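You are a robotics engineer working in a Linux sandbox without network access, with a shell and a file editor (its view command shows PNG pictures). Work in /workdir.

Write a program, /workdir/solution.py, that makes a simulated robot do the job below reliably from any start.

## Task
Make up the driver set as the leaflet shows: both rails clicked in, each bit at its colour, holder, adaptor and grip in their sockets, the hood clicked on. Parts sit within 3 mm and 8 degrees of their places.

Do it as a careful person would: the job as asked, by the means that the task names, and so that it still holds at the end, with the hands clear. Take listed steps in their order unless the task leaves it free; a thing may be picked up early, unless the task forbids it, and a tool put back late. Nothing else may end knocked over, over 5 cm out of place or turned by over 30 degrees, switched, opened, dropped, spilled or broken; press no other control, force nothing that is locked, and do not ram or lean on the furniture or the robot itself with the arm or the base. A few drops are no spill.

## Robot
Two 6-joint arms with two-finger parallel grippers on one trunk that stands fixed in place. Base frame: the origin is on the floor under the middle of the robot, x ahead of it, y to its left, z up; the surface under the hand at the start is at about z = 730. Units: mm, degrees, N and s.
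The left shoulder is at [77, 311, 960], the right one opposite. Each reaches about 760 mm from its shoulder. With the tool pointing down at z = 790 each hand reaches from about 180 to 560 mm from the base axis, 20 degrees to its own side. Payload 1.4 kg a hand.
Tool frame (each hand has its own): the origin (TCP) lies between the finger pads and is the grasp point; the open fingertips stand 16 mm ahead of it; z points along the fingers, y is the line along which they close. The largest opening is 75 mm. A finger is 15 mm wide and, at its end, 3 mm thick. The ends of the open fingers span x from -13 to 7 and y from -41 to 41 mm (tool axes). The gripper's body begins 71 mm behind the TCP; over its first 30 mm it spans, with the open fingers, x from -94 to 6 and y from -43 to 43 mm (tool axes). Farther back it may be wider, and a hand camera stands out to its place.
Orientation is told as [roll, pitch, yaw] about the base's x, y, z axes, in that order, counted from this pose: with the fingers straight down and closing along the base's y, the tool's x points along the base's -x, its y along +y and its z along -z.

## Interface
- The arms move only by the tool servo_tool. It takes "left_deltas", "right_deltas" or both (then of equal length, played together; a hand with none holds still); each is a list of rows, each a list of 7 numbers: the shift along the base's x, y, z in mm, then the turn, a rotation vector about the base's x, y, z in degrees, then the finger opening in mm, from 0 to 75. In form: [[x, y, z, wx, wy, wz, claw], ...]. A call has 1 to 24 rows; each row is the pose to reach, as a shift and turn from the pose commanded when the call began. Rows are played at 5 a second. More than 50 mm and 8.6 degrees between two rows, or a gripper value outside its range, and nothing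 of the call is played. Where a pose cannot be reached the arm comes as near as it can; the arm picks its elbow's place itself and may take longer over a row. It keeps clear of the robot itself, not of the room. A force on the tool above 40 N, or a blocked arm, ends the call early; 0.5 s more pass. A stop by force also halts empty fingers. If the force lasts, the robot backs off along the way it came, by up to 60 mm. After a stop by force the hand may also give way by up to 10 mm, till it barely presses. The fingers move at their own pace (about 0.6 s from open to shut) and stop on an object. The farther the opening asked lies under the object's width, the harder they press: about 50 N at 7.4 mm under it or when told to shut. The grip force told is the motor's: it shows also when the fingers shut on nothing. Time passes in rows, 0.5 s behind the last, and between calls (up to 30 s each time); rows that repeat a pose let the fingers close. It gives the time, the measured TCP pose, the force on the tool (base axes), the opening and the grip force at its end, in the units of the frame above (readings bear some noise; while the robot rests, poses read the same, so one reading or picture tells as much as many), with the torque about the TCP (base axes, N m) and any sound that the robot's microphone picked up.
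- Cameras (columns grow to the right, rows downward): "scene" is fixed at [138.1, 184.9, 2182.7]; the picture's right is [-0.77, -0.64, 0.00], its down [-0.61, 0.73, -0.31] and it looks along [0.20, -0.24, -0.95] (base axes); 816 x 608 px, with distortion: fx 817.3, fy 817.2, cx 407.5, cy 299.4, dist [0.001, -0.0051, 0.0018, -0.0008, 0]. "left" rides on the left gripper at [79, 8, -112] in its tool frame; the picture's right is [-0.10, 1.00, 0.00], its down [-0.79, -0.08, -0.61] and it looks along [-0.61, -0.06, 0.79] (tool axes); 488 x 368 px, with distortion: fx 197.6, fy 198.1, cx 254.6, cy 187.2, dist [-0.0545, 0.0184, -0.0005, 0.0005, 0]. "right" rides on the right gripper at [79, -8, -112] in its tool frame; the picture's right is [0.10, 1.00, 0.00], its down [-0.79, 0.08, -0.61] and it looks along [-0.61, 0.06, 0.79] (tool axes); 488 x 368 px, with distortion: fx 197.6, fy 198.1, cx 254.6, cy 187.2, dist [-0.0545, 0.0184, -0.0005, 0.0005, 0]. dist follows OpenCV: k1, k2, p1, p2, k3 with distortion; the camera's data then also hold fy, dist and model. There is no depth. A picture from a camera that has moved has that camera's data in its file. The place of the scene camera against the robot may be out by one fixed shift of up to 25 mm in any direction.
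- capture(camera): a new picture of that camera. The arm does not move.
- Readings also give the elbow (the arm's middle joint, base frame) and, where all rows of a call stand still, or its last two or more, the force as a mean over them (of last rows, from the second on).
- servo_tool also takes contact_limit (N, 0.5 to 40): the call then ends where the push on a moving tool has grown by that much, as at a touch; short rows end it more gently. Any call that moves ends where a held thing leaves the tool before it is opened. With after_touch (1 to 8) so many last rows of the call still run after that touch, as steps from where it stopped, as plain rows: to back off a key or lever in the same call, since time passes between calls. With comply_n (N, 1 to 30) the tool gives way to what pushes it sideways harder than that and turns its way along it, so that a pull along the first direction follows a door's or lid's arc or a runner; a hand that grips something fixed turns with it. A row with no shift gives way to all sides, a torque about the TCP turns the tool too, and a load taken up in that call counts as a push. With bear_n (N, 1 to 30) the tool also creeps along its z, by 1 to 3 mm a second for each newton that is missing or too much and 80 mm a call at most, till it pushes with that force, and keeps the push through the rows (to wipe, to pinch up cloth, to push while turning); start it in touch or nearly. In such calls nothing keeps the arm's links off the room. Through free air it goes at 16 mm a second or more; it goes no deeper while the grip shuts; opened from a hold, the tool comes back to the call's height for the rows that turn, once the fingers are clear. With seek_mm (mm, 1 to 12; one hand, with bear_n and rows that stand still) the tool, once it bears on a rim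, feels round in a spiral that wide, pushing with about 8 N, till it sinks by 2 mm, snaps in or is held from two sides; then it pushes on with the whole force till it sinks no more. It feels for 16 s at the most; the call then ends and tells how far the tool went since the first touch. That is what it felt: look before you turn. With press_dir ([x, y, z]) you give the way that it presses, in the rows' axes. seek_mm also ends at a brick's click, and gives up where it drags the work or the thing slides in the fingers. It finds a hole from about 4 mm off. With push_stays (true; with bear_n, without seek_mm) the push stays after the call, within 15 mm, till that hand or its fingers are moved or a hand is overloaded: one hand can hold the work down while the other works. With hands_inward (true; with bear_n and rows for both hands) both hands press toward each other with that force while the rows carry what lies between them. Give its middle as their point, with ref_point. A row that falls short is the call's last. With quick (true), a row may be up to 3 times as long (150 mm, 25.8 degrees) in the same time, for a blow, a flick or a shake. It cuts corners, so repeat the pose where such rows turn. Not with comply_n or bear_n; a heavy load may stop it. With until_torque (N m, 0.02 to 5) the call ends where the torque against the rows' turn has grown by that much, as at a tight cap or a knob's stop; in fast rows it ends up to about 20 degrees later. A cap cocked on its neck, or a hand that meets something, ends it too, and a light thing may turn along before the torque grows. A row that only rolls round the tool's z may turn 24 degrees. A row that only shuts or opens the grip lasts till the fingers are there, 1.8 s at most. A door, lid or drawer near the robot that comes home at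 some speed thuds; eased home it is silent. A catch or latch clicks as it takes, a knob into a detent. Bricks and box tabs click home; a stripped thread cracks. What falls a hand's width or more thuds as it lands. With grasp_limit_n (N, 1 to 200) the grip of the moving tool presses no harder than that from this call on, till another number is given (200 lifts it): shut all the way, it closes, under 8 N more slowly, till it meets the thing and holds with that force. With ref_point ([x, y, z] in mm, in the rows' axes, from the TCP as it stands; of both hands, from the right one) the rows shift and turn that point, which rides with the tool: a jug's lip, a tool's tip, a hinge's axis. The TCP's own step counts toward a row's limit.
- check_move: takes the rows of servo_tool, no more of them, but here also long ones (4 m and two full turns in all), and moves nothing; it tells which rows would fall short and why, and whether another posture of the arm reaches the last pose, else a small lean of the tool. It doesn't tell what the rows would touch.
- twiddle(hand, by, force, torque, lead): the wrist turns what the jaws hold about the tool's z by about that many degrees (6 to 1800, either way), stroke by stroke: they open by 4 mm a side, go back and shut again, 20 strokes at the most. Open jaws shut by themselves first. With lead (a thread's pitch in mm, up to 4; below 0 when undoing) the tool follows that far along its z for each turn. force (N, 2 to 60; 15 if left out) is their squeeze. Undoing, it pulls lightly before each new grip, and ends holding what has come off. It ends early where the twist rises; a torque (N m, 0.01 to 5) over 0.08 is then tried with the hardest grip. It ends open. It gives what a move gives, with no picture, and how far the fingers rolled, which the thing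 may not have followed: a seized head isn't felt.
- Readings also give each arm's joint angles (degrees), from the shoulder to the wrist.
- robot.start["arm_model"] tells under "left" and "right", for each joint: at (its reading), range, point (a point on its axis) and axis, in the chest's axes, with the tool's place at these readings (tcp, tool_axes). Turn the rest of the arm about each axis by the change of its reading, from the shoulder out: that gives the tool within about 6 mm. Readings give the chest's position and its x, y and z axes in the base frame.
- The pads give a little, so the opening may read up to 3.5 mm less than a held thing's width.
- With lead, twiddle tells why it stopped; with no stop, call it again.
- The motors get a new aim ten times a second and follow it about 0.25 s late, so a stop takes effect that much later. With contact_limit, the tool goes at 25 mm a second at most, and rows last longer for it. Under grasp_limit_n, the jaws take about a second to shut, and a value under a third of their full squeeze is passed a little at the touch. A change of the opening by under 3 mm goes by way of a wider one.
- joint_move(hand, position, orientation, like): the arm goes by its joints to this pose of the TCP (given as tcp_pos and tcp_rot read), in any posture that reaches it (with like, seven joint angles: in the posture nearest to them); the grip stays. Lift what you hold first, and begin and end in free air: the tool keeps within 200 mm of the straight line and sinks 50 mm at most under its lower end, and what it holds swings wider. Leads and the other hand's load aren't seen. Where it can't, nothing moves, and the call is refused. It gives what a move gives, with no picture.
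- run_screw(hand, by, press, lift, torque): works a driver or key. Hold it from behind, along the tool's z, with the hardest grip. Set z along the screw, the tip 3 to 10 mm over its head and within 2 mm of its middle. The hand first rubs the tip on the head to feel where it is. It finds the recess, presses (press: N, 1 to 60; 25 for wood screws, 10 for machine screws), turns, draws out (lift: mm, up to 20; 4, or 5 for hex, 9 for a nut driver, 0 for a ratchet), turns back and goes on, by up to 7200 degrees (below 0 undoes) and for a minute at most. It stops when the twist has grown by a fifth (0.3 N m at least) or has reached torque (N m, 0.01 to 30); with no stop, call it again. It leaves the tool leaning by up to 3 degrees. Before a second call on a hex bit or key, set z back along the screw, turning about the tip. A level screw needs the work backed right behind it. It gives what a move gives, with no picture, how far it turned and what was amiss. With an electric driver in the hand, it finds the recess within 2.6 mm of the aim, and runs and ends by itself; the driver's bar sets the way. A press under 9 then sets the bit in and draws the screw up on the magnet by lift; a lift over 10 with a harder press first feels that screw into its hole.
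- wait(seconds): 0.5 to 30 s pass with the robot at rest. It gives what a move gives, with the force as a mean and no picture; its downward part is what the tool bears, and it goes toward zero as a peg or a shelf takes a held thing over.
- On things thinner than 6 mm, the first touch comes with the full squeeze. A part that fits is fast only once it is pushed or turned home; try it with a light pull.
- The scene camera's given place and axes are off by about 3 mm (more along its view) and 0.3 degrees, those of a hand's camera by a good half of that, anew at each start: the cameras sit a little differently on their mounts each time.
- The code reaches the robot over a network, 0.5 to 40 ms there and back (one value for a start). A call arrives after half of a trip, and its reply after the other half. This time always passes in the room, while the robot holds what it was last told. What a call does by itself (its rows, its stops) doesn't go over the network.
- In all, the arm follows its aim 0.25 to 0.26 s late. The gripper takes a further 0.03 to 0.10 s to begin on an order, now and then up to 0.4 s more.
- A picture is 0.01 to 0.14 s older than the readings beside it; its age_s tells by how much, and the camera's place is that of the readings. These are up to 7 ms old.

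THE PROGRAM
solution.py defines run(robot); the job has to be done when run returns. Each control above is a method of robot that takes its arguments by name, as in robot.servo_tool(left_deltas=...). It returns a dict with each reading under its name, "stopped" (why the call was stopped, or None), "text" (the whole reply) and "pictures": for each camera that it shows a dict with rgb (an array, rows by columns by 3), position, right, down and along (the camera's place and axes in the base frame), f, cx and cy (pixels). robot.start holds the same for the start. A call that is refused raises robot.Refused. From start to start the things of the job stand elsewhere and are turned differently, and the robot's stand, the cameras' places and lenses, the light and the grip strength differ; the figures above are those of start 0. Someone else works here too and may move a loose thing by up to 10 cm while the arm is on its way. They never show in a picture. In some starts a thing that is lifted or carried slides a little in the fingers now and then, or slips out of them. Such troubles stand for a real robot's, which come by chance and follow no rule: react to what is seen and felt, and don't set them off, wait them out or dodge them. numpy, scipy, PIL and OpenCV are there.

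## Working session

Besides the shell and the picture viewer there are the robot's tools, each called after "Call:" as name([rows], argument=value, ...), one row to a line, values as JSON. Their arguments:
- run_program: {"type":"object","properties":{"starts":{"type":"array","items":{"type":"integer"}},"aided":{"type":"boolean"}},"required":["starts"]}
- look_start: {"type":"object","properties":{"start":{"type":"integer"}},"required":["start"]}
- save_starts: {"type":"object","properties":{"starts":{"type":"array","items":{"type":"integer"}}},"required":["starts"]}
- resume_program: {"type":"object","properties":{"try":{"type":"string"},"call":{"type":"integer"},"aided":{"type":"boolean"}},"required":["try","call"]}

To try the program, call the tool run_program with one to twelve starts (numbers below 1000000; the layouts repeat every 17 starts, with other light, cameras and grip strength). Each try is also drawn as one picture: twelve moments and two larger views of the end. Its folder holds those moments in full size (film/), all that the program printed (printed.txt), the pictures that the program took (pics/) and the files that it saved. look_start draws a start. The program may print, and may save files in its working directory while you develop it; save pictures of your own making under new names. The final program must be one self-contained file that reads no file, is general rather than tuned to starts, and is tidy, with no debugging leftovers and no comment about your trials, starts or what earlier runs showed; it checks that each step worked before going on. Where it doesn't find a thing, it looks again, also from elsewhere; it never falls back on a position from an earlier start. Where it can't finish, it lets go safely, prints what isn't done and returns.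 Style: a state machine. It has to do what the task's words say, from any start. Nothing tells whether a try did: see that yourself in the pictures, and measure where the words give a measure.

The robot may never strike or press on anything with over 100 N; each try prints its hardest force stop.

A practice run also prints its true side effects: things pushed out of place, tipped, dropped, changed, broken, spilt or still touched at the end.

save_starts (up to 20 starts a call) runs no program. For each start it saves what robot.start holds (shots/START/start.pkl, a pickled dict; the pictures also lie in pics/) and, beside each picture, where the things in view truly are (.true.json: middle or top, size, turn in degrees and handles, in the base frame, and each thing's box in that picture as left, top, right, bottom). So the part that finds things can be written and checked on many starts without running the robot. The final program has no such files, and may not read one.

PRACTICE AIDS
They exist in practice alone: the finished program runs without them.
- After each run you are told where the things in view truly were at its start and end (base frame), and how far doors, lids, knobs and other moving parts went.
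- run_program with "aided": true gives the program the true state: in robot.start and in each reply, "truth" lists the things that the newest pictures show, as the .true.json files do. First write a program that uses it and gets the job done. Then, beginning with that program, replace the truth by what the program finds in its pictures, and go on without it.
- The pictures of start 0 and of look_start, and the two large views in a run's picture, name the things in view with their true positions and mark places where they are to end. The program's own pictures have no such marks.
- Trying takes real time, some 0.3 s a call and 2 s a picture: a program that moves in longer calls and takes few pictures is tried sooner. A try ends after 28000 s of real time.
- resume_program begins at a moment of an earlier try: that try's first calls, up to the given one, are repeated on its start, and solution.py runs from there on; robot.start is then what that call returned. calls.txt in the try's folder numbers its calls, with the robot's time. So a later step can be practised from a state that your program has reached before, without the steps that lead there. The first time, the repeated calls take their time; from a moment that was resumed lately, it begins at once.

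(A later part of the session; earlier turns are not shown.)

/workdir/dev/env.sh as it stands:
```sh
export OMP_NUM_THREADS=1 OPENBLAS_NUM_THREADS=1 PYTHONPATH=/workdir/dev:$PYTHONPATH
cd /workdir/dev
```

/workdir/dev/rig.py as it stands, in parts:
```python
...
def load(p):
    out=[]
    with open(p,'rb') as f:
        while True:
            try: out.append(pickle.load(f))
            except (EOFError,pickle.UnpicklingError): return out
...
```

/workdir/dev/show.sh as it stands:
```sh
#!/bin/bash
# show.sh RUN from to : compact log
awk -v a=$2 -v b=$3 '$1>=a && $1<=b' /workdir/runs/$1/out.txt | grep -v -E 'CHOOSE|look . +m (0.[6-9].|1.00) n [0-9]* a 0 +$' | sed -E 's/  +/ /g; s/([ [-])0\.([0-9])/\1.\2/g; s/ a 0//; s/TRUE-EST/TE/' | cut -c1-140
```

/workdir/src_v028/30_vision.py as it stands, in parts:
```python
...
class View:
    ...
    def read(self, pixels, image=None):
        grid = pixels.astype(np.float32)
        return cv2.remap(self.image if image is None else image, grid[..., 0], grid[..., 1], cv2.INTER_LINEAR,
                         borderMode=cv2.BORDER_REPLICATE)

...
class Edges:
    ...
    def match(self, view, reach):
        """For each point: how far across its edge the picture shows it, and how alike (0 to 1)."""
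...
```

```bash
cd /workdir; cat src/34_kinds.py src/32_relief.py
```

```text
# ---------------------------------------------------------------------------------------------
# The parts: how each kind can lie, be held and go into its place.
# ---------------------------------------------------------------------------------------------

def jaws_at(point, axes, drop):
    """The tool's pose when its pads hold a point and their lowest corner is that far below it."""
    x, _, z = -upward(pose(axes=axes)) @ axes
    pad = 4.4 * x
    return pose(point - axes @ (pad, 0, (TIP * z + TIP_HALF * abs(x) - drop - pad * x) / z), axes)


class Grasps:
    """Ways to hold a part: the tool's pose on it, the jaws' width, a cost, whether the part may be seated
    so, and whether this is one of the plain ways that are reckoned with for taking it anew."""

    def __init__(self, rows):
        self.rows = list(rows)
        self.tools, self.widths, self.costs, self.final, self.plain = (np.array(column) for column in zip(*self.rows))

    def only(self, chosen):
        return Grasps(itertools.compress(self.rows, chosen))


class Part(Body):
    """A loose thing. In the case its foot goes to seat, passing the rim of its place at the height entry."""

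    def __init__(self, name, shape, seat, entry):
        super().__init__(shape, None)
        self.name, self.seat, self.entry = name, pose(seat, turn(-90 * EZ)), entry
        self.middle, self.span = np.array([0, 0, shape.cloud[:, 2].max() / 2]), np.ptp(shape.cloud[:, 0])
        self.found = self.seated = self.askew = self.keyed = self.racked = False
        self.anchor = self.rail = self.lead_in = self.lost_at = self.lead = None
        self.misses, self.rivals, self.refuted = [], [], []
        self.tries = self.searches = self.finds = self.strokes = 0
        self.free_shape = self.held_shape = self.outline = shape
        self.sweeps = [(300, 7, 12)]        # how its edges are sought near its colours: poses, shift, turn

    @property
    def centre(self):
        return carry(self.frame, self.middle)

    def refuted_at(self, centre):
        """Whether the jaws have told that what stands there is something else."""
        return any(length(centre - place) < 8 for place in self.refuted)

    def set_held(self, held):
        self.on_hand, self.shape = held, self.held_shape if held else self.free_shape

    def held_by(self, tool, final):
        """The grasp that the jaws end in when they shut at this pose on the part."""
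        frame = self.squared(inverse(tool))
        return inverse(frame), self.breadth(frame), 0.0, final, False


class Peg(Part):
    """A round part that is held at its waist. lead_in: how far a six-sided foot goes in at any turn."""

    def __init__(self, name, shape, seat, entry, width, waist, lead_in=None):
        super().__init__(name, shape, seat, entry)
        self.width, self.waist, self.lead_in = width, waist, lead_in
        self.weights = np.array([1, 1, 0.25, 0.25, 0.25, 0.12 if lead_in else 0.02])
        self.lying, self.reverse = pose((-waist, 0, width / 2), turn(90 * EY)), pose((0, 0, 2 * waist), turn(180 * EX))
        self.rests = [(np.eye(4), [0]), (self.lying, range(0, 360, 10))]

    def resting_play(self, frame, shift, spin):
        return np.array([shift, shift, 0.1, 0.3, 0.3, 0.01 if frame[2, 2] > 0.9 else spin])

    def doubles(self, frame):
        """This resting pose and those that look much like it."""
        return [frame] if frame[2, 2] > 0.9 else [frame, frame @ self.reverse]

    def lie(self):
        """Where it is best taken hold of, and the way of its length."""
        return carry(self.frame, self.waist * EZ), self.frame[:3, 2]

    def breadth(self, frame):
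        return self.width

    def seats(self):
        """Turns about its axis at which it may go in."""
        return level_poses([(0, 0, 0)], range(0, 360, 60 if self.keyed else 20))

    def stages(self):
        """Poses in which it can rest, each with a pose from which it comes to rest so when it is let go."""
        return [(np.eye(4), np.eye(4)), (self.lying, self.lying)]

    def grasps(self):
        rows, radius = [], self.width / 2
        for heading, lean, drop in lattice(range(0, 360, 15), (-10, 0, 10, 20, 30, 40, 50), (9.5, 5.5)):
            tool = jaws_at((0, 0, self.waist), tool_axes(heading, lean), drop)
            rows.append((tool, self.width, 0.8 * (drop < 7), lean >= 0, drop > 7))
        for heading, lean, tilt, floor in lattice((0, 180), (-37, -33, -29, -25, -15, 0, 15, 25, 33, 38),
                                                  (0, 15, -15), (0.5, 2.8)):
            drop = (radius - floor - (radius + TIP_THICK) * abs(np.sin(np.radians(tilt)))) / np.cos(np.radians(tilt))
            if drop > 2.4:
                tool = jaws_at((0, 0, radius), turn(EX * tilt) @ tool_axes(heading, lean), drop)
                rows.append((inverse(self.lying) @ tool, self.width, 0.5 + max(5 - drop, 0), False, tilt == 0))
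        return Grasps(rows)

    def squared(self, frame):
        """A pose in the hand, made such as the shut jaws leave it."""
        waist, axis = carry(frame, (0, 0, self.waist)), frame[:3, 2]
        axes = turn(np.degrees(np.cross(axis, unit(axis * (1, 0, 1))))) @ frame[:3, :3]
        return pose(waist * (1, 0, 1) - axes[:, 2] * self.waist, axes)


class Block(Part):
    """A long box that is held across its width. floor: how far above its foot the fingers have to end."""

    def __init__(self, name, shape, seat, entry, size, floor, rolls=(0,)):
        super().__init__(name, shape, seat, entry)
        self.size, self.width, self.floor = size, size[1], floor
        self.weights = np.array([1, 0.8, 0.25, size[0] / 250, 0.3, size[0] / 140])
        self.rolls, self.faces = rolls, [self.rolled(roll) for roll in rolls]
        self.rests = [(face, np.arange(0, 360, 500 / size[0])) for face in self.faces[::2]]

    def rolled(self, angle):
        """Its pose on a floor when it is rolled about its length."""
        cos, sin = np.abs(turn(EX * angle)[1:, 1])
        axes = turn(EX * angle)
        return pose(EZ * (self.size[1] * sin + self.size[2] * cos) / 2 - axes @ self.middle, axes)

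    def resting_play(self, frame, shift, spin):
        return np.array([shift, shift, 0.1, 0.1, 0.1, spin * 50 / self.size[0]])

    def doubles(self, frame):
        """This resting pose and those that look much like it."""
        frames = np.array([frame @ pose(self.middle, turn(EX * roll)) @ pose(-self.middle) for roll in self.rolls])
        lows = carry_each(frames, self.shape.cloud)[..., 2].min(1)
        return shifted(frames, np.outer(lows[0] - lows, EZ))

    def lie(self):
        return self.centre, self.frame[:3, 0]

    def like_before(self, frame):
        """Of this pose and the same turned end for end, the one that is more like the last."""
        return frame if self.frame is None or frame[:3, 0] @ self.frame[:3, 0] > 0 else frame @ self.seats()[1]

    def breadth(self, frame):
        """How wide it is between the jaws at this pose in the hand."""
        return self.size[1 + int(abs(frame[1, 2]) > abs(frame[1, 1]))]

    def seats(self):
        return level_poses([(0, 0, 0)], (0, 180))

    def stages(self):
        return [(face, face) for face in self.faces]

    def grasps(self):
        rows, leans = [], (-12, 0, 10, 20, 28, 35) + (41,) * (self.size[2] < 30)
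        for face in self.faces:
            upright = face is self.faces[0]
            wide, high = self.size[1:] if abs(face[2, 2]) > 0.5 else self.size[:0:-1]
            level = {self.floor: 0.0, max(high - 26, 3.0): 0.0} if upright else {3.0: 0.0, high - 6.0: 0.7}
            for tilt in (0, 8, -8, 15, -15, 21, -21, 26, -26, 29, -29, 32, -32, 35, -35, 38, -38):
                cos, sin, side = np.cos(np.radians(tilt)), np.sin(np.radians(tilt)), np.copysign(0.5, tilt)
                ends = level if tilt == 0 else {max(high - (wide * abs(sin) + 11) / cos - 2, 0.4): 1.0}
                for (floor, cost), heading, lean, along in itertools.product(
                        ends.items(), (0, 180), leans, (0, 9, -9, 18, -18, 33, -33)):
                    near = np.array([along, -side * wide, floor + TIP_THICK * abs(sin)])
                    rise = high - near[2]
                    width, overlap = wide * cos + rise * abs(sin), rise * cos - wide * abs(sin)
                    if overlap > 1.0 and width < 69:
                        tipped = turn(EX * tilt)
                        point = near + tipped @ (0, side * width, 4)
                        tool = jaws_at(point, tipped @ tool_axes(heading, lean), 4)
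                        final = upright and tilt == 0 and floor >= self.floor
                        rows.append((inverse(face) @ tool, width, cost + (along / 24) ** 2 + (wide * sin) ** 2 / 20 + 200 / overlap ** 3,
                                     final and abs(along) < 20, tilt == 0 and abs(along) in (0, 18 * final)))
        return Grasps(rows)

    def squared(self, frame):
        """A pose in the hand, made such as the shut jaws leave it. Sloping jaws roll it about its lower edge."""
        across = frame[:3, 1 + int(abs(frame[1, 2]) > abs(frame[1, 1]))]
        roll = angle_between(across, EY * across[1])
        axes = turn(unit(np.cross(across, EY * across[1])) * roll) @ frame[:3, :3]
        corners = lattice([0], (-0.5, 0.5), (-0.5, 0.5)) * self.size * (roll > 6)
        pivot = max(corners, key=lambda corner: abs(frame[1, :3] @ corner) + 0.01 * frame[2, :3] @ corner)
        middle = carry(frame, self.middle + pivot) - axes @ pivot
        return pose(middle * (1, 0, 1) - axes @ self.middle, axes)


class Rail(Block):
    """It can lie on any long face. Only its holes tell which: clues are votes on the way that they face."""

    ROW = lattice(range(-33, 34, 11), [0], [14])            # its holes and the flats between them

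    def __init__(self, y):
        super().__init__("rail", rail_shape(), (RAIL_X, y, PLATE), 5.1, (88, 16, 14), 7.7, (0, 180, 90, -90))
        self.clues, self.sweeps = [], [(1800, (34, 17), 14), (150, 3, 4)]
        self.outline = Shape(self.shape.pieces[:1])

    def votes(self, frames):
        return np.array([sum(vote for way, vote in self.clues if way @ frame[:3, 2] > 0.7) for frame in frames])

    @property
    def unread(self):
        """Whether it is still open which way its holes face."""
        votes = self.votes(self.doubles(self.frame))
        return votes.max() <= 0 and np.count_nonzero(votes) < 2

    def turn_right(self, allowed=lambda frame: True):
        """Of the allowed poses that look alike, takes on the one that fits the clues best."""
        frames = list(filter(allowed, self.doubles(self.frame))) or [self.frame]
        self.frame = frames[self.votes(frames).clip(-1, 9).argmax()]

    def stages(self):
        """It can also be let go on an edge, to tip over."""
        tips = (0, 34), (0, -34), (90, 28), (-90, -28)
        return super().stages() + [(self.rolled(roll), self.rolled(roll + lean)) for roll, lean in tips]


def set_of_parts():
    """The parts in the leaflet's order."""
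    parts = [Rail(47), Rail(-47)]
    parts += [Peg(name + " bit", bit_shape(COLOURS[name]), (RAIL_X, y, 8), 12, 12, 31, 3) for name, y in BIT_PLACES.items()]
    parts.append(Peg("holder", holder_shape(), (SOCKET_X, 60, PLATE), 13, 12, 38, 2))
    for number, (bit, colours) in enumerate(zip(parts[2:], COLOURS.values())):
        bit.rail, bit.held_shape = parts[number // 4], held_bit_shape(colours)
    for peg in parts[2:]:
        peg.racked = True
    return parts + [Peg("adaptor", adaptor_shape(), (SOCKET_X, 0, PLATE), 13, 13, 29, 2),
                    Peg("grip", grip_shape(), (SOCKET_X, -60, PLATE), 11.6, 20, 26),
                    Block("hood", hood_shape(), (LIP_X, 0, PLATE), 6.2, (200, 58, 60), 34.0)]


# ---------------------------------------------------------------------------------------------
# Free room: a map of heights, and the hand as a cloud of points.
# ---------------------------------------------------------------------------------------------

TIP, TIP_HALF, TIP_THICK = 16.2, 7.3, 3.5   # a fingertip: ahead of the TCP, half its width, its thickness
TRUNK = 200.0, 850.0                        # how far forward and how high the robot's stand is kept clear
MARGINS = ((1, 0.2), (3, 2.5), (9, 8.0), (20, 18.0))        # grades of clearance: sideways, upward


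class Relief:
    """How high things stand around the board, as it is and widened by each grade of clearance."""

    def __init__(self, board, bodies):
        self.corner = np.r_[board.frame[:2, 3] - (400, 750), 0]
        self.height = np.full((850, 1500), board.frame[2, 3] - BOARD_THICK, np.float32)
        self.height[:max(int(TRUNK[0] - self.corner[0]), 0)] = TRUNK[1]
        for body in bodies:
            for piece in body.shape.bulk:
                self.add(piece, shifted(body.frame, -self.corner))
        grown, done, self.grades = self.height, 0, []
        for sideways, upward in MARGINS:
            size = (2 * (sideways - done) + 1,) * 2
            grown = cv2.dilate(grown, cv2.getStructuringElement(cv2.MORPH_ELLIPSE if sideways < 10 else 0, size))
            self.grades.append(grown + np.float32(upward))
            done = sideways
        self.grades = np.array(self.grades)

    def add(self, piece, frame):
        corners = carry(frame, piece.corners)
        low = np.clip(np.floor(corners[:, :2].min(0)), 0, self.height.shape).astype(int)
        high = np.clip(np.ceil(corners[:, :2].max(0)) + 1, 0, self.height.shape).astype(int)
        if (high <= low).any():
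            return
        covered = np.zeros(high - low, np.uint8)
        cv2.fillConvexPoly(covered, cv2.convexHull(np.int32((corners[:, 1::-1] - low[::-1]) * 8)), 1, cv2.LINE_8, 3)
        x, y = np.ogrid[low[0]:high[0], low[1]:high[1]]
        top = np.full(covered.shape, corners[:, 2].max())
        for normal, offset in zip(piece.normals @ frame[:3, :3].T, piece.offsets):
            if normal[2] > 0.3:
                top = np.minimum(top, (offset + normal @ frame[:3, 3] - normal[0] * x - normal[1] * y) / normal[2])
        patch = self.height[low[0]:high[0], low[1]:high[1]]
        np.maximum(patch, top, out=patch, where=covered > 0, casting="unsafe")

    def cells(self, points):
        at = np.clip(points[..., :2] - np.float32(self.corner[:2] - 0.5), 0, np.float32(self.height.shape) - 1)
        return at[..., 0].astype(np.int32), at[..., 1].astype(np.int32)

    def under(self, points):
        return self.height[self.cells(points)]

    def touches(self, points, grade):
        """Which points lack the clearance of their grade."""
        return points[..., 2] < self.grades[(grade, *self.cells(points))]

    def laid(self, part, frame):
        """The pose in which a part comes to rest from this one, lowered and tipped."""
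        points, centre = carry(frame, part.shape.skin), carry(frame, part.middle)
        points = points[points[:, 2] < min(centre[2], points[:, 2].min() + 12)]
        rise, to_x, to_y = linprog([1, 0, 0], -np.c_[np.ones(len(points)), points[:, :2] - centre[:2]],
                                   points[:, 2] - self.under(points), bounds=[(None, None), (-0.5, 0.5), (-0.5, 0.5)]).x
        return nudged(pose(centre), np.r_[0, 0, rise, np.degrees([to_y, -to_x, 0])]) @ pose(-centre) @ frame


def hand_cloud():
    """Points on the shut hand, how each moves with the opening, and the grade of clearance it needs."""
    points, sides, grades = [], [], []
    depths, fars, thicks = (-44.5, -12.2, 0, 10, TIP), (-60, -28.3, -17, -8.5, -TIP_HALF), (21.3, 7.3, 5, 3.6, TIP_THICK)
    for side, z in itertools.product((1, -1), (TIP, 12, 7, 2, -4, -12, -22, -33, -44.5)):
        far, thick = np.interp(z, depths, fars), np.interp(z, depths, thicks)
        across = np.linspace(TIP_HALF, far, 4 if z > 0 else 5)
        ring = [(x, side * thick, z) for x in across] + [(x, 0, z) for x in across[[0, -1]]]
        points, sides, grades = points + ring, sides + [side / 2] * len(ring), grades + [int(z < -5)] * len(ring)
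    body = [(x, y, z) for x, y, z in lattice(np.linspace(-94, 8, 6), np.linspace(-46, 46, 5), (-64, -100))
            if abs(y) > 40 or abs(x + 43) > 45]
    body += [(50 * np.cos(a) - 44, 50 * np.sin(a), z) for a, z in lattice(np.arange(8) * np.pi / 4, (-140, -190, -240))]
    body += [(79, 0, -112) + turn(-EY * 37.6) @ corner for corner in lattice((-17, 17), (-25, 0, 25), (-22, 3))]
    body += [(25, 0, -145), (55, 0, -135)]
    return (np.float32(points + body), np.float32(np.outer(sides + [0] * len(body), EY)),
            np.array(grades + [2] * len(body)))


HAND, HAND_SPREAD, HAND_GRADES = hand_cloud()


def hand_at(tools, openings):
    """The hand's cloud at each of these poses and openings."""
    return carry_each(tools, HAND + np.float32(openings).reshape(-1, 1, 1) * HAND_SPREAD)


def upward(tool):
    """The way out of a grasp: as steep as can be in the plane of the pads."""
    return unit(EZ - tool[2, 1] * tool[:3, 1])


def opened(tools, gap):
    """Where a hand with sloping jaws has to be so that its lower finger stays put as they open."""
    return shifted(tools, gap * np.clip(tools[..., 2:3, 1] / 0.25, -1, 1) * tools[..., :3, 1])
```

```bash
cd /workdir; . dev/env.sh; cat > t70.py <<'E'
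import sys,glob,re,pickle,numpy as np
from rig import load
TN={'rail':'bit rail','holder':'silver bit holder','adaptor':'gold socket adaptor','grip':'stubby grip','hood':'clear hood'}
for d in sorted(glob.glob('/workdir/runs/%s_start*'%sys.argv[1])):
    L=open(d+'/out.txt').read().splitlines();C=[]
    with open(d+'/calls.pkl','rb') as f:
        while True:
            try: c=pickle.load(f)
            except Exception: break
            C.append(c[2].get('truth') or [])
    case=[t for T in C for t in T if t['name']=='driver case'][0]['centre']
    print('==',d[-2:],case)
    for l in L:
        m=re.match(r'(\d+) DROP (.*) (LIFT|CROSS|DOWN)',l)
        if not m: continue
        n,name=int(m[1]),m[2];tn=TN.get(name,name.replace(' bit',' collar bit'))
        if name=='rail': continue
        last=None;out=[]
        for k in range(n+1,len(C)):
            for t in C[k]:
                if t['name']==tn:
                    c=np.array(t['centre'])
                    if last is None or np.linalg.norm(c-last)>4:
                        out.append('%d:%s t%s y%s'%(k,(c-np.r_[case[:2],740]).astype(int).tolist(),t.get('tilt',0),t.get('yaw',t.get('turn'))));last=c
        found=[l2.split()[0]+':'+' '.join(l2.split()[3+('bit' in name):][:6]) for l2 in L if int(l2.split()[0])>n and ' found '+name in l2][:3]
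        print(n,name,m[3],'|',' '.join(out[:3]),'| found',found)
E
python3 t70.py 029
```

```text
== 34 [520.0, -130.0, 749.0]
279 orange bit DOWN | 280:[7, 59, 33] t0 y-28.0 | found []
563 yellow bit CROSS | 564:[66, 79, 6] t90 y-95.0 581:[66, 81, 84] t91 y-99.0 583:[-165, 57, 87] t91 y30.0 | found ['568:[76.0 77.0 6.2] [-1.00 0.01 0.00]', '593:[-167.9 52.0 -4.0] [-1.00 0.00 -0.00]', '615:[-69.6 58.4 24.7] [0.00 0.00 1.00]']
844 adaptor DOWN | 845:[-19, 1, 29] t4 y90.0 932:[-18, 0, 98] t0 y90.0 936:[-15, 2, 42] t1 y101.0 | found ['923:[-18.6 0.65 31.6] [0.01 -0.00 1.00]']
1035 grip DOWN | 1036:[-16, -59, 31] t0 y47.0 | found []
1321 hood DOWN | 1322:[-5, 0, 37] t0 y90.0 | found []
== 36 [520.0, -30.0, 749.0]
230 orange bit DOWN | 231:[-13, 43, 15] t105 y109.0 | found ['236:[-20.2 33.4 15.0] [-1.00 0.00 0.00]', '311:[-20.4 31.3 15.1] [-1.00 0.00 0.00]', '313:[-17.6 31.4 15.0] [-1.00 -0.00 0.00]']
391 yellow bit DOWN | 392:[7, 36, 33] t2 y-30.0 405:[7, 34, 102] t0 y-30.0 409:[8, 37, 50] t0 y1.0 | found ['397:[4.7 35.5 33.8] [0.00 -0.00 1.00]']
501 purple bit LIFT | 502:[65, 219, 13] t114 y-102.0 587:[66, 219, 90] t114 y-102.0 589:[-131, 69, 92] t113 y134.0 | found ['568:[76.4 218.8 6.0] [-1.00 0.00 0.00]', '572:[80.2 218.5 6.0] [-1.00 -0.00 0.00]', '601:[-142.9 -8.5 -3.9] [-1.00 0.00 0.00]']
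717 white bit CROSS | 718:[66, 164, 6] t90 y19.0 | found ['722:[65.2 164.3 6.0] [-1.00 0.00 0.00]', '724:[65.7 164.7 5.9] [-1.00 -0.00 0.00]', '730:[65.3 164.8 6.0] [-1.00 0.00 0.01]']
== 38 [470.0, -80.0, 749.0]
162 orange bit CROSS | 163:[10, 69, 43] t27 y-79.0 927:[163, 16, 6] t90 y153.0 928:[222, -38, -4] t90 y4.0 | found ['247:[20.5 69.0 15.1] [-1.00 0.00 0.00]', '249:[32.5 83.5 14.9] [-1.00 -0.00 -0.00]', '321:[22.0 78.7 14.9] [-1.00 0.00 0.00]']
359 green bit DOWN | 360:[-19, 19, 21] t99 y-92.0 375:[-19, 21, 93] t99 y-87.0 377:[-72, 23, 102] t11 y48.0 | found ['367:[-18.5 22.3 15.0] [-1.00 0.00 -0.00]', '389:[-64.2 3.0 6.0] [-1.00 -0.00 0.00]', '411:[-68.0 59.2 24.7] [0.00 0.00 1.00]']
600 white bit CROSS | 601:[80, 229, 6] t90 y-111.0 612:[80, 227, 85] t90 y-98.0 614:[-132, 109, 86] t90 y151.0 | found ['605:[78.8 227.5 6.1] [-1.00 0.00 0.00]', '625:[-142.3 98.5 -4.1] [-1.00 -0.00 -0.00]', '650:[-165.8 212.3 -4.1] [-1.00 0.00 0.00]']
965 adaptor CROSS | 966:[-13, -79, 19] t61 y151.0 | found ['970:[-22.0 -78.3 31.5] [-0.01 -0.00 1.00]']
1196 hood CROSS | 1197:[30, -364, 30] t0 y83.0 1209:[28, -364, 107] t1 y84.0 1211:[5, -70, 122] t8 y-120.0 | found ['1201:[30.7 -364.8 30.0] [0.00 0.00 1.00]', '1203:[30.2 -365.7 29.9] [0.00 0.00 1.00]']
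== 41 [470.0, 20.0, 749.0]
142 red bit DOWN | 143:[-17, 111, 11] t110 y6.0 | found ['282:[-25.3 128.9 24.7] [0.00 -0.00 1.00]']
296 orange bit DOWN | 297:[-16, 35, 12] t90 y161.0 | found ['306:[-18.8 34.9 15.2] [-1.00 0.00 0.01]', '315:[-18.1 36.2 14.9] [-1.00 -0.00 -0.00]', '317:[-11.5 44.6 14.9] [-1.00 0.00 -0.00]']
403 yellow bit DOWN | 404:[-213, -53, -4] t90 y12.0 447:[-209, -55, -4] t89 y28.0 448:[-209, -54, 88] t89 y29.0 | found ['423:[-213.6 -32.8 14.8] [0.01 -0.01 1.00]', '427:[-218.0 -43.7 -4.0] [-1.00 -0.00 -0.00]', '463:[-169.4 -151.0 -4.1] [-1.00 -0.00 -0.01]']
598 pink bit LIFT | 599:[2, 258, 14] t117 y-105.0 | found ['609:[-2.1 250.4 24.7] [0.00 -0.00 1.00]', '614:[1.45 266.6 24.8] [-0.00 0.00 1.00]', '618:[-2.3 263.6 14.9] [-1.00 0.00 -0.00]']
825 hood CROSS | 826:[111, -221, 30] t180 y41.0 | found []
== 43 [470.0, -30.0, 749.0]
163 orange bit DOWN | 164:[9, 57, 45] t0 y-91.0 166:[7, 59, 93] t1 y-91.0 168:[6, 59, 108] t1 y-91.0 | found []
221 green bit LIFT | 222:[1, 298, 14] t118 y-105.0 | found []
561 holder LIFT | 562:[-37, -237, 27] t6 y-91.0 | found []
817 grip DOWN | 818:[-17, -60, 31] t2 y43.0 | found []
== 47 [470.0, -80.0, 749.0]
125 red bit LIFT | 126:[34, 261, 39] t0 y-90.0 149:[32, 260, 109] t0 y-91.0 151:[1, 85, 108] t0 y-20.0 | found ['130:[41.4 259.8 24.8] [-0.00 -0.00 1.00]', '142:[33.6 257.1 33.7] [0.00 -0.00 1.00]', '516:[-70.4 28.3 24.7] [-0.00 -0.01 1.00]']
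787 holder LIFT | 788:[-43, -236, 35] t19 y-90.0 | found []
1018 adaptor DOWN | 1019:[-134, -4, -4] t90 y119.0 | found ['1104:[-133.3 -3.3 -3.4] [-1.00 0.00 0.00]', '1110:[-133.1 -3.7 -3.5] [-1.00 -0.00 -0.00]', '1130:[-134.8 -3.0 -3.6] [-1.00 -0.01 -0.00]']
1178 hood CROSS | 1179:[62, -217, 30] t0 y77.0 1191:[60, -217, 108] t0 y77.0 1193:[-6, -5, 107] t0 y90.0 | found ['1183:[61.9 -217.1 30.1] [0.00 -0.00 1.00]', '1185:[62.5 -216.0 30.0] [0.00 -0.00 1.00]']
```

```bash
cd /workdir; for f in runs/*/out.txt; do awk -v f=$(basename $(dirname $f)) '$2 ~ /^[A-Z_]+$/ && $2!="SETBACK" && $2!="DROP" {st=$2" "$3} $2=="shut"{sh=$1} /SETBACK stopped/ {print f, $1, st, "shut@"sh, substr($0, index($0,"stopped"), 150)}' $f; done | cut -c1-220; ls runs | wc -l
```

```text
020_start13 121 RECOVER rail shut@114 stopped in row 5 (right hand): the force on the tool passed its limit at 40 N (the readings are from after the stop); the commanded pose is now the me
020_start13 124 RECOVER rail shut@114 stopped in row 9 (right hand): the force on the tool passed its limit at 40 N (the readings are from after the stop); the commanded pose is now the me
020_start13 127 RECOVER rail shut@114 stopped in row 6 (right hand): the force on the tool passed its limit at 40 N (the readings are from after the stop); the commanded pose is now the me
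020_start13 130 RECOVER rail shut@114 stopped in row 10 (right hand): the force on the tool passed its limit at 40 N (the readings are from after the stop); the commanded pose is now the m
021_start12 157 CLICK_IN rail shut@131 stopped in row 3 (right hand): the arm was blocked; the commanded pose is now the measured one
021_start5 91 CLICK_IN rail shut@64 stopped in row 3 (right hand): the arm was blocked; the commanded pose is now the measured one
023_start12 53 GRASP rail shut@52 stopped in row 9 (left hand): the held thing left the tool; the commanded pose is now the measured one
023_start2 121 CLICK_IN rail shut@97 stopped in row 3 (right hand): the arm was blocked; the commanded pose is now the measured one
024_start29 94 GRASP rail shut@93 stopped in row 12 (left hand): the held thing left the tool; the commanded pose is now the measured one
025_start65 82 GRASP rail shut@81 stopped in row 13 (right hand): the held thing left the tool; the commanded pose is now the measured one
026_start65 81 GRASP rail shut@80 stopped in row 14 (right hand): the held thing left the tool; the commanded pose is now the measured one
028_start0 591 GRASP hood shut@553 stopped in row 5 (right hand): the held thing left the tool; the commanded pose is now the measured one
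028_start0 593 RECOVER hood shut@553 stopped in row 1 (right hand): the held thing left the tool; the commanded pose is now the measured one
028_start22 538 GRASP hood shut@537 stopped in row 12 (right hand): the held thing left the tool; the commanded pose is now the measured one
028_start32 102 SET_DOWN rail shut@95 stopped in row 8 (right hand): the held thing left the tool; the commanded pose is now the measured one
028_start46 79 SET_DOWN rail shut@73 stopped in row 11 (left hand): the held thing left the tool; the commanded pose is now the measured one
029_start34 196 CLICK_IN rail shut@149 stopped in row 3 (right hand): the arm was blocked (hand on something outside); the commanded pose is now the measured one
029_start41 734 CARRY grip shut@731 stopped in row 21 (right hand): the held thing left the tool; the commanded pose is now the measured one
98
```

```bash
cd /workdir; cat src/25_parts.py; cat src/50_arm.py
```

```text
# ---------------------------------------------------------------------------------------------
# The things of the job. The board's and the case's origin is under the middle of the case, with
# the colour patches toward +x; a part's origin is the middle of its foot.
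# ---------------------------------------------------------------------------------------------

WOOD, BROWN, BROWN_SIDE = (175, 145, 95), (120, 85, 54), (70, 43, 21)
TEAL, TEAL_SIDE, DARK, STEEL = (25, 41, 42), (15, 24, 22), (18, 17, 16), (42, 34, 26)
UNKNOWN = (78, 100, 92)                     # taken for whatever no model covers: the table's colour
COLOURS = {"red": ((171, 38, 38), (110, 17, 12)), "orange": ((219, 110, 45), (142, 58, 14)),       # top, side
           "yellow": ((224, 188, 36), (158, 120, 14)), "green": ((45, 108, 45), (39, 86, 32)),
           "blue": ((34, 68, 135), (27, 46, 90)), "purple": ((83, 49, 115), (52, 27, 63)),
           "pink": ((215, 126, 143), (155, 80, 90)), "white": ((225, 222, 205), (180, 172, 150))}
BIT_PLACES = dict(zip(COLOURS, (80.0, 58.0, 36.0, 14.0, -14.0, -36.0, -58.0, -80.0)))
RACK_HOLES = [(x, y) for x in (-20, 40) for y in (180, 220, 260, 300)]
STAND_HOLES = [(-35, -180), (-35, -235)]
BOARD_X, BOARD_Y, BOARD_THICK = (-100, 180), (-400, 400), 10.0
PLATE, RAIL_X, SOCKET_X, LIP_X = 5.9, 7.0, -16.5, -5.0


def spot(width, height, at=(0, 0), trust=1.0):
    """A round hole, as it looks from above."""
    return rod(width, (height, height + 0.05), DARK, None, at, trust)


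def board_shape():
    pieces = [box(BOARD_X, BOARD_Y, (-BOARD_THICK, 0), WOOD, (120, 90, 50), 2.0),
              box(about(-87, 14), about(333.5, 107), (0, 0.05), (205, 200, 190)),
              box(about(-35, 28), about(-207.5, 105), (0, 13.9), BROWN, BROWN_SIDE)]
    pieces += [box(about(x, 28), about(240, 170), (0, 13.9), BROWN, BROWN_SIDE) for x in (-20, 40)]
    pieces += [spot(8.5, 13.9, at) for at in RACK_HOLES + STAND_HOLES]
    for a, b in itertools.product((1, -1), repeat=2):
        pieces += [box(sorted((a * 50, a * 25)), sorted((b * 113, b * 105)), (0, 3.2), BROWN, BROWN_SIDE),
                   box(sorted((a * 50, a * 42)), sorted((b * 113, b * 88)), (0, 3.2), BROWN, BROWN_SIDE)]
    return Shape(pieces)


def case_shape():
    pieces = [box(about(0, 82), about(0, 208), (0, PLATE), TEAL, TEAL_SIDE)]
    pieces += [box(about(34.1, 13.2), about(y, 17.3), (PLATE, PLATE + 0.05), COLOURS[name][0])
               for name, y in BIT_PLACES.items()]
    for y, top, side in ((60, (170, 170, 170), (35, 50, 52)), (0, (160, 135, 45), (35, 42, 20))):
        at = (SOCKET_X, y)
        pieces += [rod(15, (PLATE, 17.9), side, None, at, 0), rod(15, (17.9, 18.9), top, side, at),
                   hexagon(7, (18.9, 18.95), DARK, None, at)]
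    at, top, side = (SOCKET_X, -60.1), (190, 90, 55), (120, 50, 28)
    pieces += [rod(25.3, (PLATE, 15.5), top, side, at, 0.3), rod(25.3, (15.5, 17.5), top, side, at),
               rod(21.2, (17.5, 17.55), (95, 38, 20), None, at)]
    walls = [((-32, -30), (-97.5, 97.5), 12.1), ((20, 22), (-97.5, 97.5), 12.1), ((-32, 22), (95.5, 97.5), 12.1),
             ((-32, 22), (-97.5, -95.5), 12.1), ((-3.4, -1.4), (-93, 93), 11), ((15.4, 17.4), (-93, 93), 11)]
    pieces += [box(x, y, (PLATE, top), TEAL, (19, 36, 41), 0.3) for x, y, top in walls]
    return Shape(pieces)


def rail_shape():
    holes = [hexagon(8, (14, 14.05), (25, 25, 27), None, (x, 0), corner=30) for x in (-33, -11, 11, 33)]
    return Shape([box(about(0, 88), about(0, 16), (0, 14), (98, 101, 101), (56, 53, 48))] + holes)


def bit_shape(colours):
    return Shape([rod(6.9, (0, 23), STEEL, trust=0.6), rod(11.9, (23, 37.7), *colours),
                  rod((6.6, 4.5), (37.7, 49.5), (75, 68, 58), trust=0.1)])


def held_bit_shape(colours):
    """Between the fingers its top is in shade and its shank mirrors the board."""
    return Shape([rod(6.9, (0, 23), (88, 78, 62), trust=0.4), rod(11.9, (23, 37.7), (42, 38, 38), colours[1]),
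                  rod((6.6, 4.5), (37.7, 49.5), DARK, trust=0.3)])


def holder_shape():
    """Its body mirrors what is around it; the shank and the hole in its top show best."""
    return Shape([rod(6.9, (0, 22), (50, 38, 24)), rod(12, (22, 53), (127, 105, 73), trust=0.15),
                  rod(12, (53, 54), (225, 220, 205), (127, 105, 73), trust=0.4), spot(7.2, 54, trust=1.5)])


def adaptor_shape():
    return Shape([rod(7, (0, 21.7), (98, 62, 12)), rod(12.8, (21.7, 34.9), (160, 130, 45), (105, 69, 13)),
                  rod(7.2, (34.9, 45), (180, 155, 65), (103, 66, 11), trust=0.1)])


def grip_shape():
    orange = (125, 51, 23)
    return Shape([rod((17, 20.3), (0, 5), orange), rod(20.3, (5, 13), orange), rod(20.6, (13, 25), (18, 16, 15)),
                  rod(20.3, (25, 28), orange), rod((20.3, 14.5), (28, 37), orange),
                  rod(10.9, (37, 50), (150, 165, 185), (55, 60, 58)), spot(7, 50)])


def hood_shape():
    """The clear walls hardly show; its red rim and its label do."""
    red, rim = (150, 70, 50), (0, 1.7)
    return Shape([box((-101, 101), (-29.7, -27.7), rim, red), box((-101, 101), (27.7, 29.7), rim, red),
                  box((-101, -99), (-29.7, 29.7), rim, red), box((99, 101), (-29.7, 29.7), rim, red),
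                  box(about(0, 61), about(0, 16.4), (60.1, 60.2), (52, 72, 76))],
                 [box(about(x, 25), about(0, 58), (0, 60), DARK) for x in np.arange(-87.5, 88, 25)])


def leaflet_shape():
    """The sloping sheet; its origin is the middle of its lower edge."""
    sheet, stand = (Piece(*([(x, y, z) for x, z in ((0, 0), (148, 261), (149, 261), (back, 0))] for y in (-212, 212)),
                          (215, 210, 195)) for back in (1, 149))
    return Shape([sheet], [stand])


def finger_shape(opening):
    """The fingers as the hand's camera sees them, and a mask over the gripper's body."""
    grey = (52, 52, 54)
    pieces = [box((-100, 12), about(0, max(96, opening + 60)), (-135, -44), grey, None, 0)]
    for s in (1, -1):
        rings = [[(near, s * (opening / 2 + inner), z), (near, s * (opening / 2 + outer), z),
                  (far, s * (opening / 2 + outer), z), (far, s * (opening / 2 + inner), z)]
                 for z, near, far, inner, outer in ((14.1, 7.6, -4.3, -0.4, 2.5), (-12.2, 7.3, -28.3, 0.2, 7.3),
                                                    (-44.5, 6.7, -60, 1.0, 21.3))]
        pieces += [Piece(rings[0], rings[1], grey), Piece(rings[1], rings[2], grey)]
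    return Shape(pieces)


# ---------------------------------------------------------------------------------------------
# One arm. "tool" is the pose that the motors tell, "true" the pose that the pictures have shown.
# ---------------------------------------------------------------------------------------------

LAG = np.array([0.27, 1.42, 0.72, 0.68, 0.72, 0.68])        # how far friction holds each joint back
DROOP = np.array([0.0, 0.2, 0.05, 0.0, 0.0, 0.0])           # where in that band gravity leaves it
TRAIL = np.array([0.0, 0.0, 0.0, 0.5, 0.5, 0.5])            # by how many rows the wrist is later than the arm
STICTION = np.array([0.5, 0.6, 0.35, 0.2, 0.1, 0.1])        # what a tap needs beyond the lag to move a joint
TAP_GAIN = np.array([2.0, 1.5, 2.0, 2.5, 3.3, 3.3])         # and beyond that for each degree of the step
JERK = np.array([0.11, 0.15, 0.2, 0.08, 0.05, 0.05])        # how uncertain that step is
SPRING = np.array([70.0, 70.0, 70.0, 10.0, 10.0, 10.0])     # the joints' stiffness, N m per radian
WIDE_OPEN = 75.0
Pace = collections.namedtuple("Pace", "most gather shed")   # a row's length, and how fast that grows and shrinks
CROSSING, RISING, SINKING, CREEPING = Pace(1, 0.4, 0.16), Pace(0.6, 0.045, 0.3), Pace(0.6, 0.2, 0.035), Pace(0.07, 0, 0)


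class Setback(Exception):
    """A step did not go as planned."""


class Sag:
    """Learns from pictures how far the hand truly is from its readings, posture by posture."""

    STEADY = np.array([0.8, 1.0, 1.2, 2.0, 1.8, 1.8]) ** 2
    CHANGING = np.array([0.25, 0.5, 0.6, 0.9, 0.7, 0.5]) ** 2
    SLACK = np.array([0.15, 0.1, 0.1, 0.2, 0.1, 0.1]) ** 2
    SHIFT = np.diag([12.0, 12.0, 4.0, 0.0, 0.0, 0.0]) ** 2
    FRAME = np.diag([3.0, 3.0, 3.0, 0.3, 0.3, 0.3]) ** 2
    SPAN = np.array([45.0, 35.0, 45.0, 45.0, 40.0, 70.0])

    def __init__(self, chain):
        self.chain = chain
        self.travel = 0.0
        self.looks = []
        self.shift = np.zeros(3)            # the part of the error that no posture changes

    def site(self, angles, travel):
        return angles[None], self.chain.rates(angles)[None], np.array([travel])

    def likeness(self, these, those):
        (qa, ja, ta), (qb, jb, tb) = these, those
        near = np.exp(-0.5 * np.sum(((qa[:, None] - qb) / self.SPAN) ** 2, axis=2))[..., None]
        recent = np.exp(-np.abs(ta[:, None] - tb) / 4.0)[..., None]
        joints = self.STEADY + near * self.CHANGING + recent * self.SLACK
        blocks = np.einsum("aij,abj,bkj->aibk", ja, joints, jb)
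        blocks += (0.5 + 0.5 * near[:, None]) * self.FRAME[None, :, None, :] + self.SHIFT[None, :, None, :]
        return blocks.reshape(6 * len(qa), 6 * len(qb))

    def learn(self, angles, error, spread):
        if len(self.looks) >= 45:
            older = self.sites[0][:-3] / self.SPAN
            gaps = np.linalg.norm(older[:, None] - older, axis=2) + 99 * np.tri(len(older))
            del self.looks[gaps.min(1).argmin()]
        self.looks.append((self.site(angles, self.travel), error, spread))
        sites, errors, spreads = zip(*self.looks)
        self.sites = [np.concatenate(column) for column in zip(*sites)]
        self.inverse = np.linalg.inv(self.likeness(self.sites, self.sites) + block_diag(*spreads))
        self.weights = self.inverse @ np.concatenate(errors)
        self.shift = ((self.SHIFT + 0.75 * self.FRAME) @ self.weights.reshape(-1, 6).sum(0))[:3]

    def expect(self, angles, travel=0.0):
        """The likely error at these angles, reached after that much more travel, and its covariance."""
        here = self.site(angles, self.travel + travel)
        own = self.likeness(here, here)
        if not self.looks:
            return np.zeros(6), own
        shared = self.likeness(here, self.sites)
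        return shared @ self.weights, own - shared @ self.inverse @ shared.T


class Arm:
    def __init__(self, robot, side):
        self.robot, self.side = robot, side
        self.chain = Chain(robot.start, side)
        self.sag = Sag(self.chain)
        self.angles, self.heard = self.chain.zero, ""
        self.take(robot.start)
        self.command, self.claw = self.angles, min(self.opening, WIDE_OPEN)
        self.bias, self.stickier = np.zeros(6), np.zeros((3, 6))
        self.mount = inverse(self.tool) @ camera_pose(robot.start["pictures"][side])
        self.calibrated, self.adrift, self.parked, self.load = False, False, False, None

    def take(self, reply):
        rot = Rotation.from_euler("xyz", reply[self.side + "_tcp_rot"], degrees=True).as_matrix()
        self.note(pose(reply[self.side + "_tcp_pos"], rot @ TOOL_DOWN),
                  np.array(reply[self.side + "_joint angles"])[JOINTS])
        self.opening = reply[self.side + "_opening"]
        self.heard += str(reply.get("heard", ""))
        self.force = np.array(reply[self.side + "_contact_force"])  #D

    def note(self, tool, rough):
        """Sharpens the rounded joint angles with the tool's pose."""
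        rates = self.chain.rates(rough)
        angles = rough + np.linalg.solve(rates.T @ rates + np.eye(6),
                                         rates.T @ step_between(self.chain.forward(rough), tool))
        self.sag.travel += np.abs(angles - self.angles).max()
        self.angles, self.tool = angles, self.chain.forward(angles)
        self.true = nudged(self.tool, self.sag.expect(angles)[0])

    def solve(self, frames):
        """Rough joint angles for true poses, and the room that they leave."""
        return self.chain.solve(shifted(frames, -self.sag.shift))

    def angles_for(self, frame):
        """The joint readings at which the hand truly has this pose."""
        angles = self.solve(frame)[0]
        for _ in range(3):
            error = self.sag.expect(angles, np.abs(angles - self.angles).max())[0]
            angles = self.chain.solve(nudged(frame, -error))[0]
        return angles

    def send(self, commands, claws=None):
        """Plays joint commands, with more rows put between any two that lie too far apart."""
        claws = np.broadcast_to(self.claw if claws is None else claws, len(commands)).clip(0, WIDE_OPEN)
        rows = [(self.command, self.claw)]
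        for command, claw in zip(np.clip(commands, self.chain.low + 0.3, self.chain.high - 0.3), claws):
            step = step_between(*self.chain.forward(np.array([rows[-1][0], command])))
            count = int(max(length(step[:3]) / 46, length(step[3:]) / 8.0)) + 1
            rows += [(between, float(claw)) for between in np.linspace(rows[-1][0], command, count + 1)[1:]]
        for first in range(1, len(rows), 24):
            some, aim = rows[first:first + 24], self.chain.forward(self.command)
            deltas = [step_between(aim, self.chain.forward(command)).tolist() + [claw] for command, claw in some]
            reply = self.robot.servo_tool(**{self.side + "_deltas": deltas})
            self.take(reply)
            self.command, self.claw = some[-1]
            if reply["stopped"]:
                self.command, self.bias, self.adrift = self.angles, np.zeros(6), True
                raise Setback(reply["stopped"])

    def rows_along(self, path, pace):
        """Commands for a path of joint angles: paced, and set ahead of each joint by its friction."""
        path = np.array([self.angles] + list(path))
        frames = self.chain.forward(path)
        steps = np.array([step_between(a, b) for a, b in zip(frames, frames[1:])])
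        cost = np.hypot(np.linalg.norm(steps[:, :3], axis=1) / 42, np.linalg.norm(steps[:, 3:], axis=1) / 7.5)
        along, marks = np.r_[0, np.cumsum(cost + 1e-6)], [0]
        while marks[-1] < along[-1]:
            count = np.arange(np.count_nonzero(marks) + 1)
            marks = np.cumsum(np.minimum(pace.most, 0.07 + np.minimum(pace.gather * count, pace.shed * count[::-1])))
        marks = marks * along[-1] / marks[-1]
        wanted = np.array([np.interp(marks, along, column) for column in path.T]).T
        lead, rows = np.clip(self.command - self.bias - self.angles + DROOP, -LAG, LAG), []
        for before, angles, after in zip(np.vstack([path[0], wanted]), wanted, np.vstack([wanted[1:], wanted[-1]])):
            lead = np.clip(lead + 8 * (angles - before), -LAG, LAG)
            rows.append(angles + lead - DROOP + TRAIL * (after - angles))
        return rows

    def line(self, start, goal):
        """Joint angles along the straight line between two postures."""
        first, last = self.chain.forward(np.array([start, goal]))
        step = step_between(first, last)
        shares = np.linspace(0, 1, int(length(step[:3]) / 10 + length(step[3:]) / 3) + 2)
        return list(self.chain.solve([nudged(first, step * share) for share in shares])[0][1:])

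    def move(self, frames, pace, claw=None):
        """Takes the hand along straight lines through these true poses."""
        path = [self.angles]
        for frame in frames:
            path += self.line(path[-1], self.angles_for(frame))
        rows = self.rows_along(path[1:], pace)
        self.bias, self.parked = np.zeros(6), False
        self.send(rows + [rows[-1], 0.3 * rows[-1] + 0.7 * (path[-1] - DROOP)], claw)
        if length(step_between(self.tool, self.chain.forward(path[-1]))[:3]) > 18:
            self.adrift = True
            raise Setback("the hand fell short")

    def tap(self, step):
        """Turns joints by small steps: a short jolt frees each, and for a longer step a pull follows it."""
        way, size, start = np.sign(step).astype(int), np.abs(step), self.angles
        lag = LAG + self.stickier[way, range(6)]
        rest = np.where(way, start + step - DROOP, self.command)
        jolt = np.where(way, start - DROOP + way * (lag + STICTION + TAP_GAIN * np.minimum(size, 0.35)), rest)
        pull = rest + way * lag * (size > 0.45)
        self.send([jolt] + [pull, pull] * int(size.max() > 0.45) + [rest])
        short = np.clip(size - way * (self.angles - start), -0.3, 0.3)
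        self.stickier[way, range(6)] = np.clip(lag - LAG + short, -0.6, 0.9)

    def trim(self, point, wish, weights, near):
        """Makes a small step (shift of a point on the tool, turn) by those joints that can make it most exactly.
        Tells how much of it is left."""
        rates, start = weights @ self.chain.rates(self.angles, point - self.sag.shift), self.angles
        for _ in range(8):
            left, best = weights @ wish - rates @ (self.angles - start), (np.inf, None)
            for chosen in itertools.product((0.0, 1.0), repeat=6):
                some = rates * chosen
                step = np.linalg.solve(some.T @ some + 0.02 * np.eye(6), some.T @ left)
                cost = np.sum((some @ step - left) ** 2) + np.sum((some * JERK) ** 2)
                best = min(best, (cost, step * (np.abs(step) > 0.03)), key=lambda pair: pair[0])
            if left @ left - best[0] < near ** 2:
                break
            self.tap(best[1])
        log("  trimmed", weights @ wish - rates @ (self.angles - start))  #D
        return length(weights @ wish - rates @ (self.angles - start))

    def swing(self, point):
        """How a point of the tool moves for a degree of the shoulder alone."""
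        return self.chain.rates(self.angles, point - self.sag.shift)[:3, 1]

    def dip(self, point, depth):
        """Lowers a point by the shoulder alone, so that it keeps to its arc however the joints stick."""
        rows = self.rows_along([self.angles - np.eye(6)[1] * depth / self.swing(point)[2]], CREEPING)
        self.send(rows + rows[-1:] * 2)

    def press(self, point, step, force, claw=None):
        """Moves a point of the tool by a step (shift, turn about it) while it pushes down with this force."""
        goal = nudged(pose(point), np.asarray(step, float)) @ pose(-point) @ self.true
        target = self.angles + self.solve(goal)[0] - self.solve(self.true)[0]
        rates = np.degrees(self.chain.rates(self.angles, point - self.sag.shift)[2]) / 1000
        bias = np.degrees(-force * rates / SPRING)
        rows = self.rows_along(self.line(self.angles, target), CREEPING)
        rows += [rows[-1]] * 2
        shares = np.minimum(np.arange(1, len(rows) + 1) / (len(rows) - 1), 1)[:, None]
        rows, self.bias = rows + self.bias + shares * (bias - self.bias), bias
        self.send(rows, None if claw is None else np.interp(range(len(rows)), (0, len(rows) - 2), (self.claw, claw)))

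    def relax(self):
        self.bias = np.zeros(6)
        self.send([self.angles])

    def set_claw(self, claw):
        self.send([self.command], claw)

    def reset_aim(self, frame):
        """Goes to a pose in free air by a call that makes the commanded pose known again."""
        command = np.clip(self.angles_for(frame), self.chain.low + 2, self.chain.high - 2) - DROOP
        aim = self.chain.forward(command)
        rot = Rotation.from_matrix(aim[:3, :3] @ TOOL_DOWN).as_euler("xyz", degrees=True)
        self.take(self.robot.joint_move(hand=self.side, position=aim[:3, 3].tolist(), orientation=rot.tolist(),
                                        like=np.insert(command, 2, 0).tolist()))
        self.command, self.bias, self.adrift = command, np.zeros(6), False

    def picture(self):
        """A view from the hand's camera, at the pose that is expected and with the play that this has."""
        reply = self.robot.capture(camera=self.side)
        picture = reply["pictures"][self.side]
        self.heard += str(reply.get("heard", ""))
        view = View(picture, self.true, self.mount)
        view.play = np.linalg.inv(2 * self.sag.expect(self.angles)[1] + np.diag([0.5, 0.5, 0.5, 0.2, 0.2, 0.2]) ** 2)
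        return view

    def learn(self, view):
        """Takes in what the picture itself, without the expectation, tells of the hand's pose."""
        weight = np.linalg.inv(view.spread)
        spread = np.linalg.inv(weight - view.play + stiffness([30, 30, 30, 10, 10, 10]))
        error = step_between(self.tool, self.true) + spread @ weight @ step_between(self.true, view.frame)
        self.sag.learn(self.angles, error, spread + np.diag([0.05, 0.05, 0.05, 0.02, 0.02, 0.02]) ** 2)
        self.true = view.frame
```

```bash
cd /workdir; dev/show.sh 029_start47 1018 1136 | grep -v "SURVEY\| look " | head -60; echo; dev/show.sh 029_start36 717 740 | grep -v "SURVEY\| look "
```

```text
1018 DROP adaptor DOWN [451.7 -69.3 818.3]
1018 SETBACK dropped on purpose
1018 RECOVER adaptor right
1020 SETBACK the jaws are empty
1020 RECOVER adaptor right
1022 FIND adaptor right
1089 FIND adaptor right
1104 found adaptor [-133.3 -3.3 -3.4] [-1.00 .00 .00] .92 .39 False False
1104 ends adaptor -.07 .39 .45 32.60 29.30
1104 APPROACH adaptor right
1104 pick right l15 t0 False [108.7]
1106 doubt adaptor 34.60 .26
1106 FIND adaptor right
1110 found adaptor [-133.1 -3.7 -3.5] [-1.00 -.00 -.00] 1.36 .37 False False
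1110 ends adaptor .11 .37 .26 34.60 32.40
1110 APPROACH adaptor right
1110 pick right l14 t0 False [108.9]
1112 doubt adaptor 38.70 .27
1112 FIND adaptor right
1130 found adaptor [-134.8 -3.0 -3.6] [-1.00 -.01 -.00] 1.43 .55 False False
1130 ends adaptor .51 .52 .12 41.50 37.90
1130 APPROACH adaptor right
1130 pick right l14 t0 False [108.2]
1132 doubt adaptor 39.60 .29
1132 FIND adaptor right
1134 found adaptor [-123.6 1.7 -3.6] [-1.00 -.00 -.00] .89 .42 False False
1134 ends adaptor .30 .47 .17 33.50 36.60
1134 SKIP adaptor
1134 APPROACH grip right
1134 pick right l19 t0 True [45.9]
1136 GRASP grip right

717 DROP white bit CROSS [571.9 105.6 862.6]
717 SETBACK dropped on purpose
717 RECOVER white bit left
719 SETBACK the jaws are empty
719 RECOVER white bit left
720 FIND white bit left
722 found white bit [65.2 164.3 6.0] [-1.00 .00 .00] .98 .84 False False
722 ends white bit .27 .84 .58 22.40 25.40
722 APPROACH white bit left
722 FIND white bit left
724 found white bit [65.7 164.7 5.9] [-1.00 -.00 .00] 1.25 .64 False False
724 ends white bit .17 .61 .71 30.90 28.00
724 APPROACH white bit left
724 FIND white bit left
730 found white bit [65.3 164.8 6.0] [-1.00 .00 .01] .90 .65 False False
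730 ends white bit .23 .65 .60 20.60 22.60
730 APPROACH white bit left
730 FIND white bit left
732 found white bit [65.5 164.4 6.0] [-1.00 .00 .01] 1.35 .78 False False
732 ends white bit .50 .78 .51 26.50 29.60
732 APPROACH white bit left
732 FIND white bit left
734 found white bit [65.5 164.4 5.9] [-1.00 .00 .01] .99 .70 False False
734 ends white bit .69 .70 .52 26.60 28.10
734 APPROACH white bit left
734 FIND white bit left
736 found white bit [65.7 164.6 6.0] [-1.00 -.00 .01] 1.24 .61 False False
736 ends white bit .60 .63 .71 30.30 27.90
736 APPROACH white bit left
736 SKIP white bit
736 APPROACH holder left
736 pick right l29 t0 True [52.1]
```

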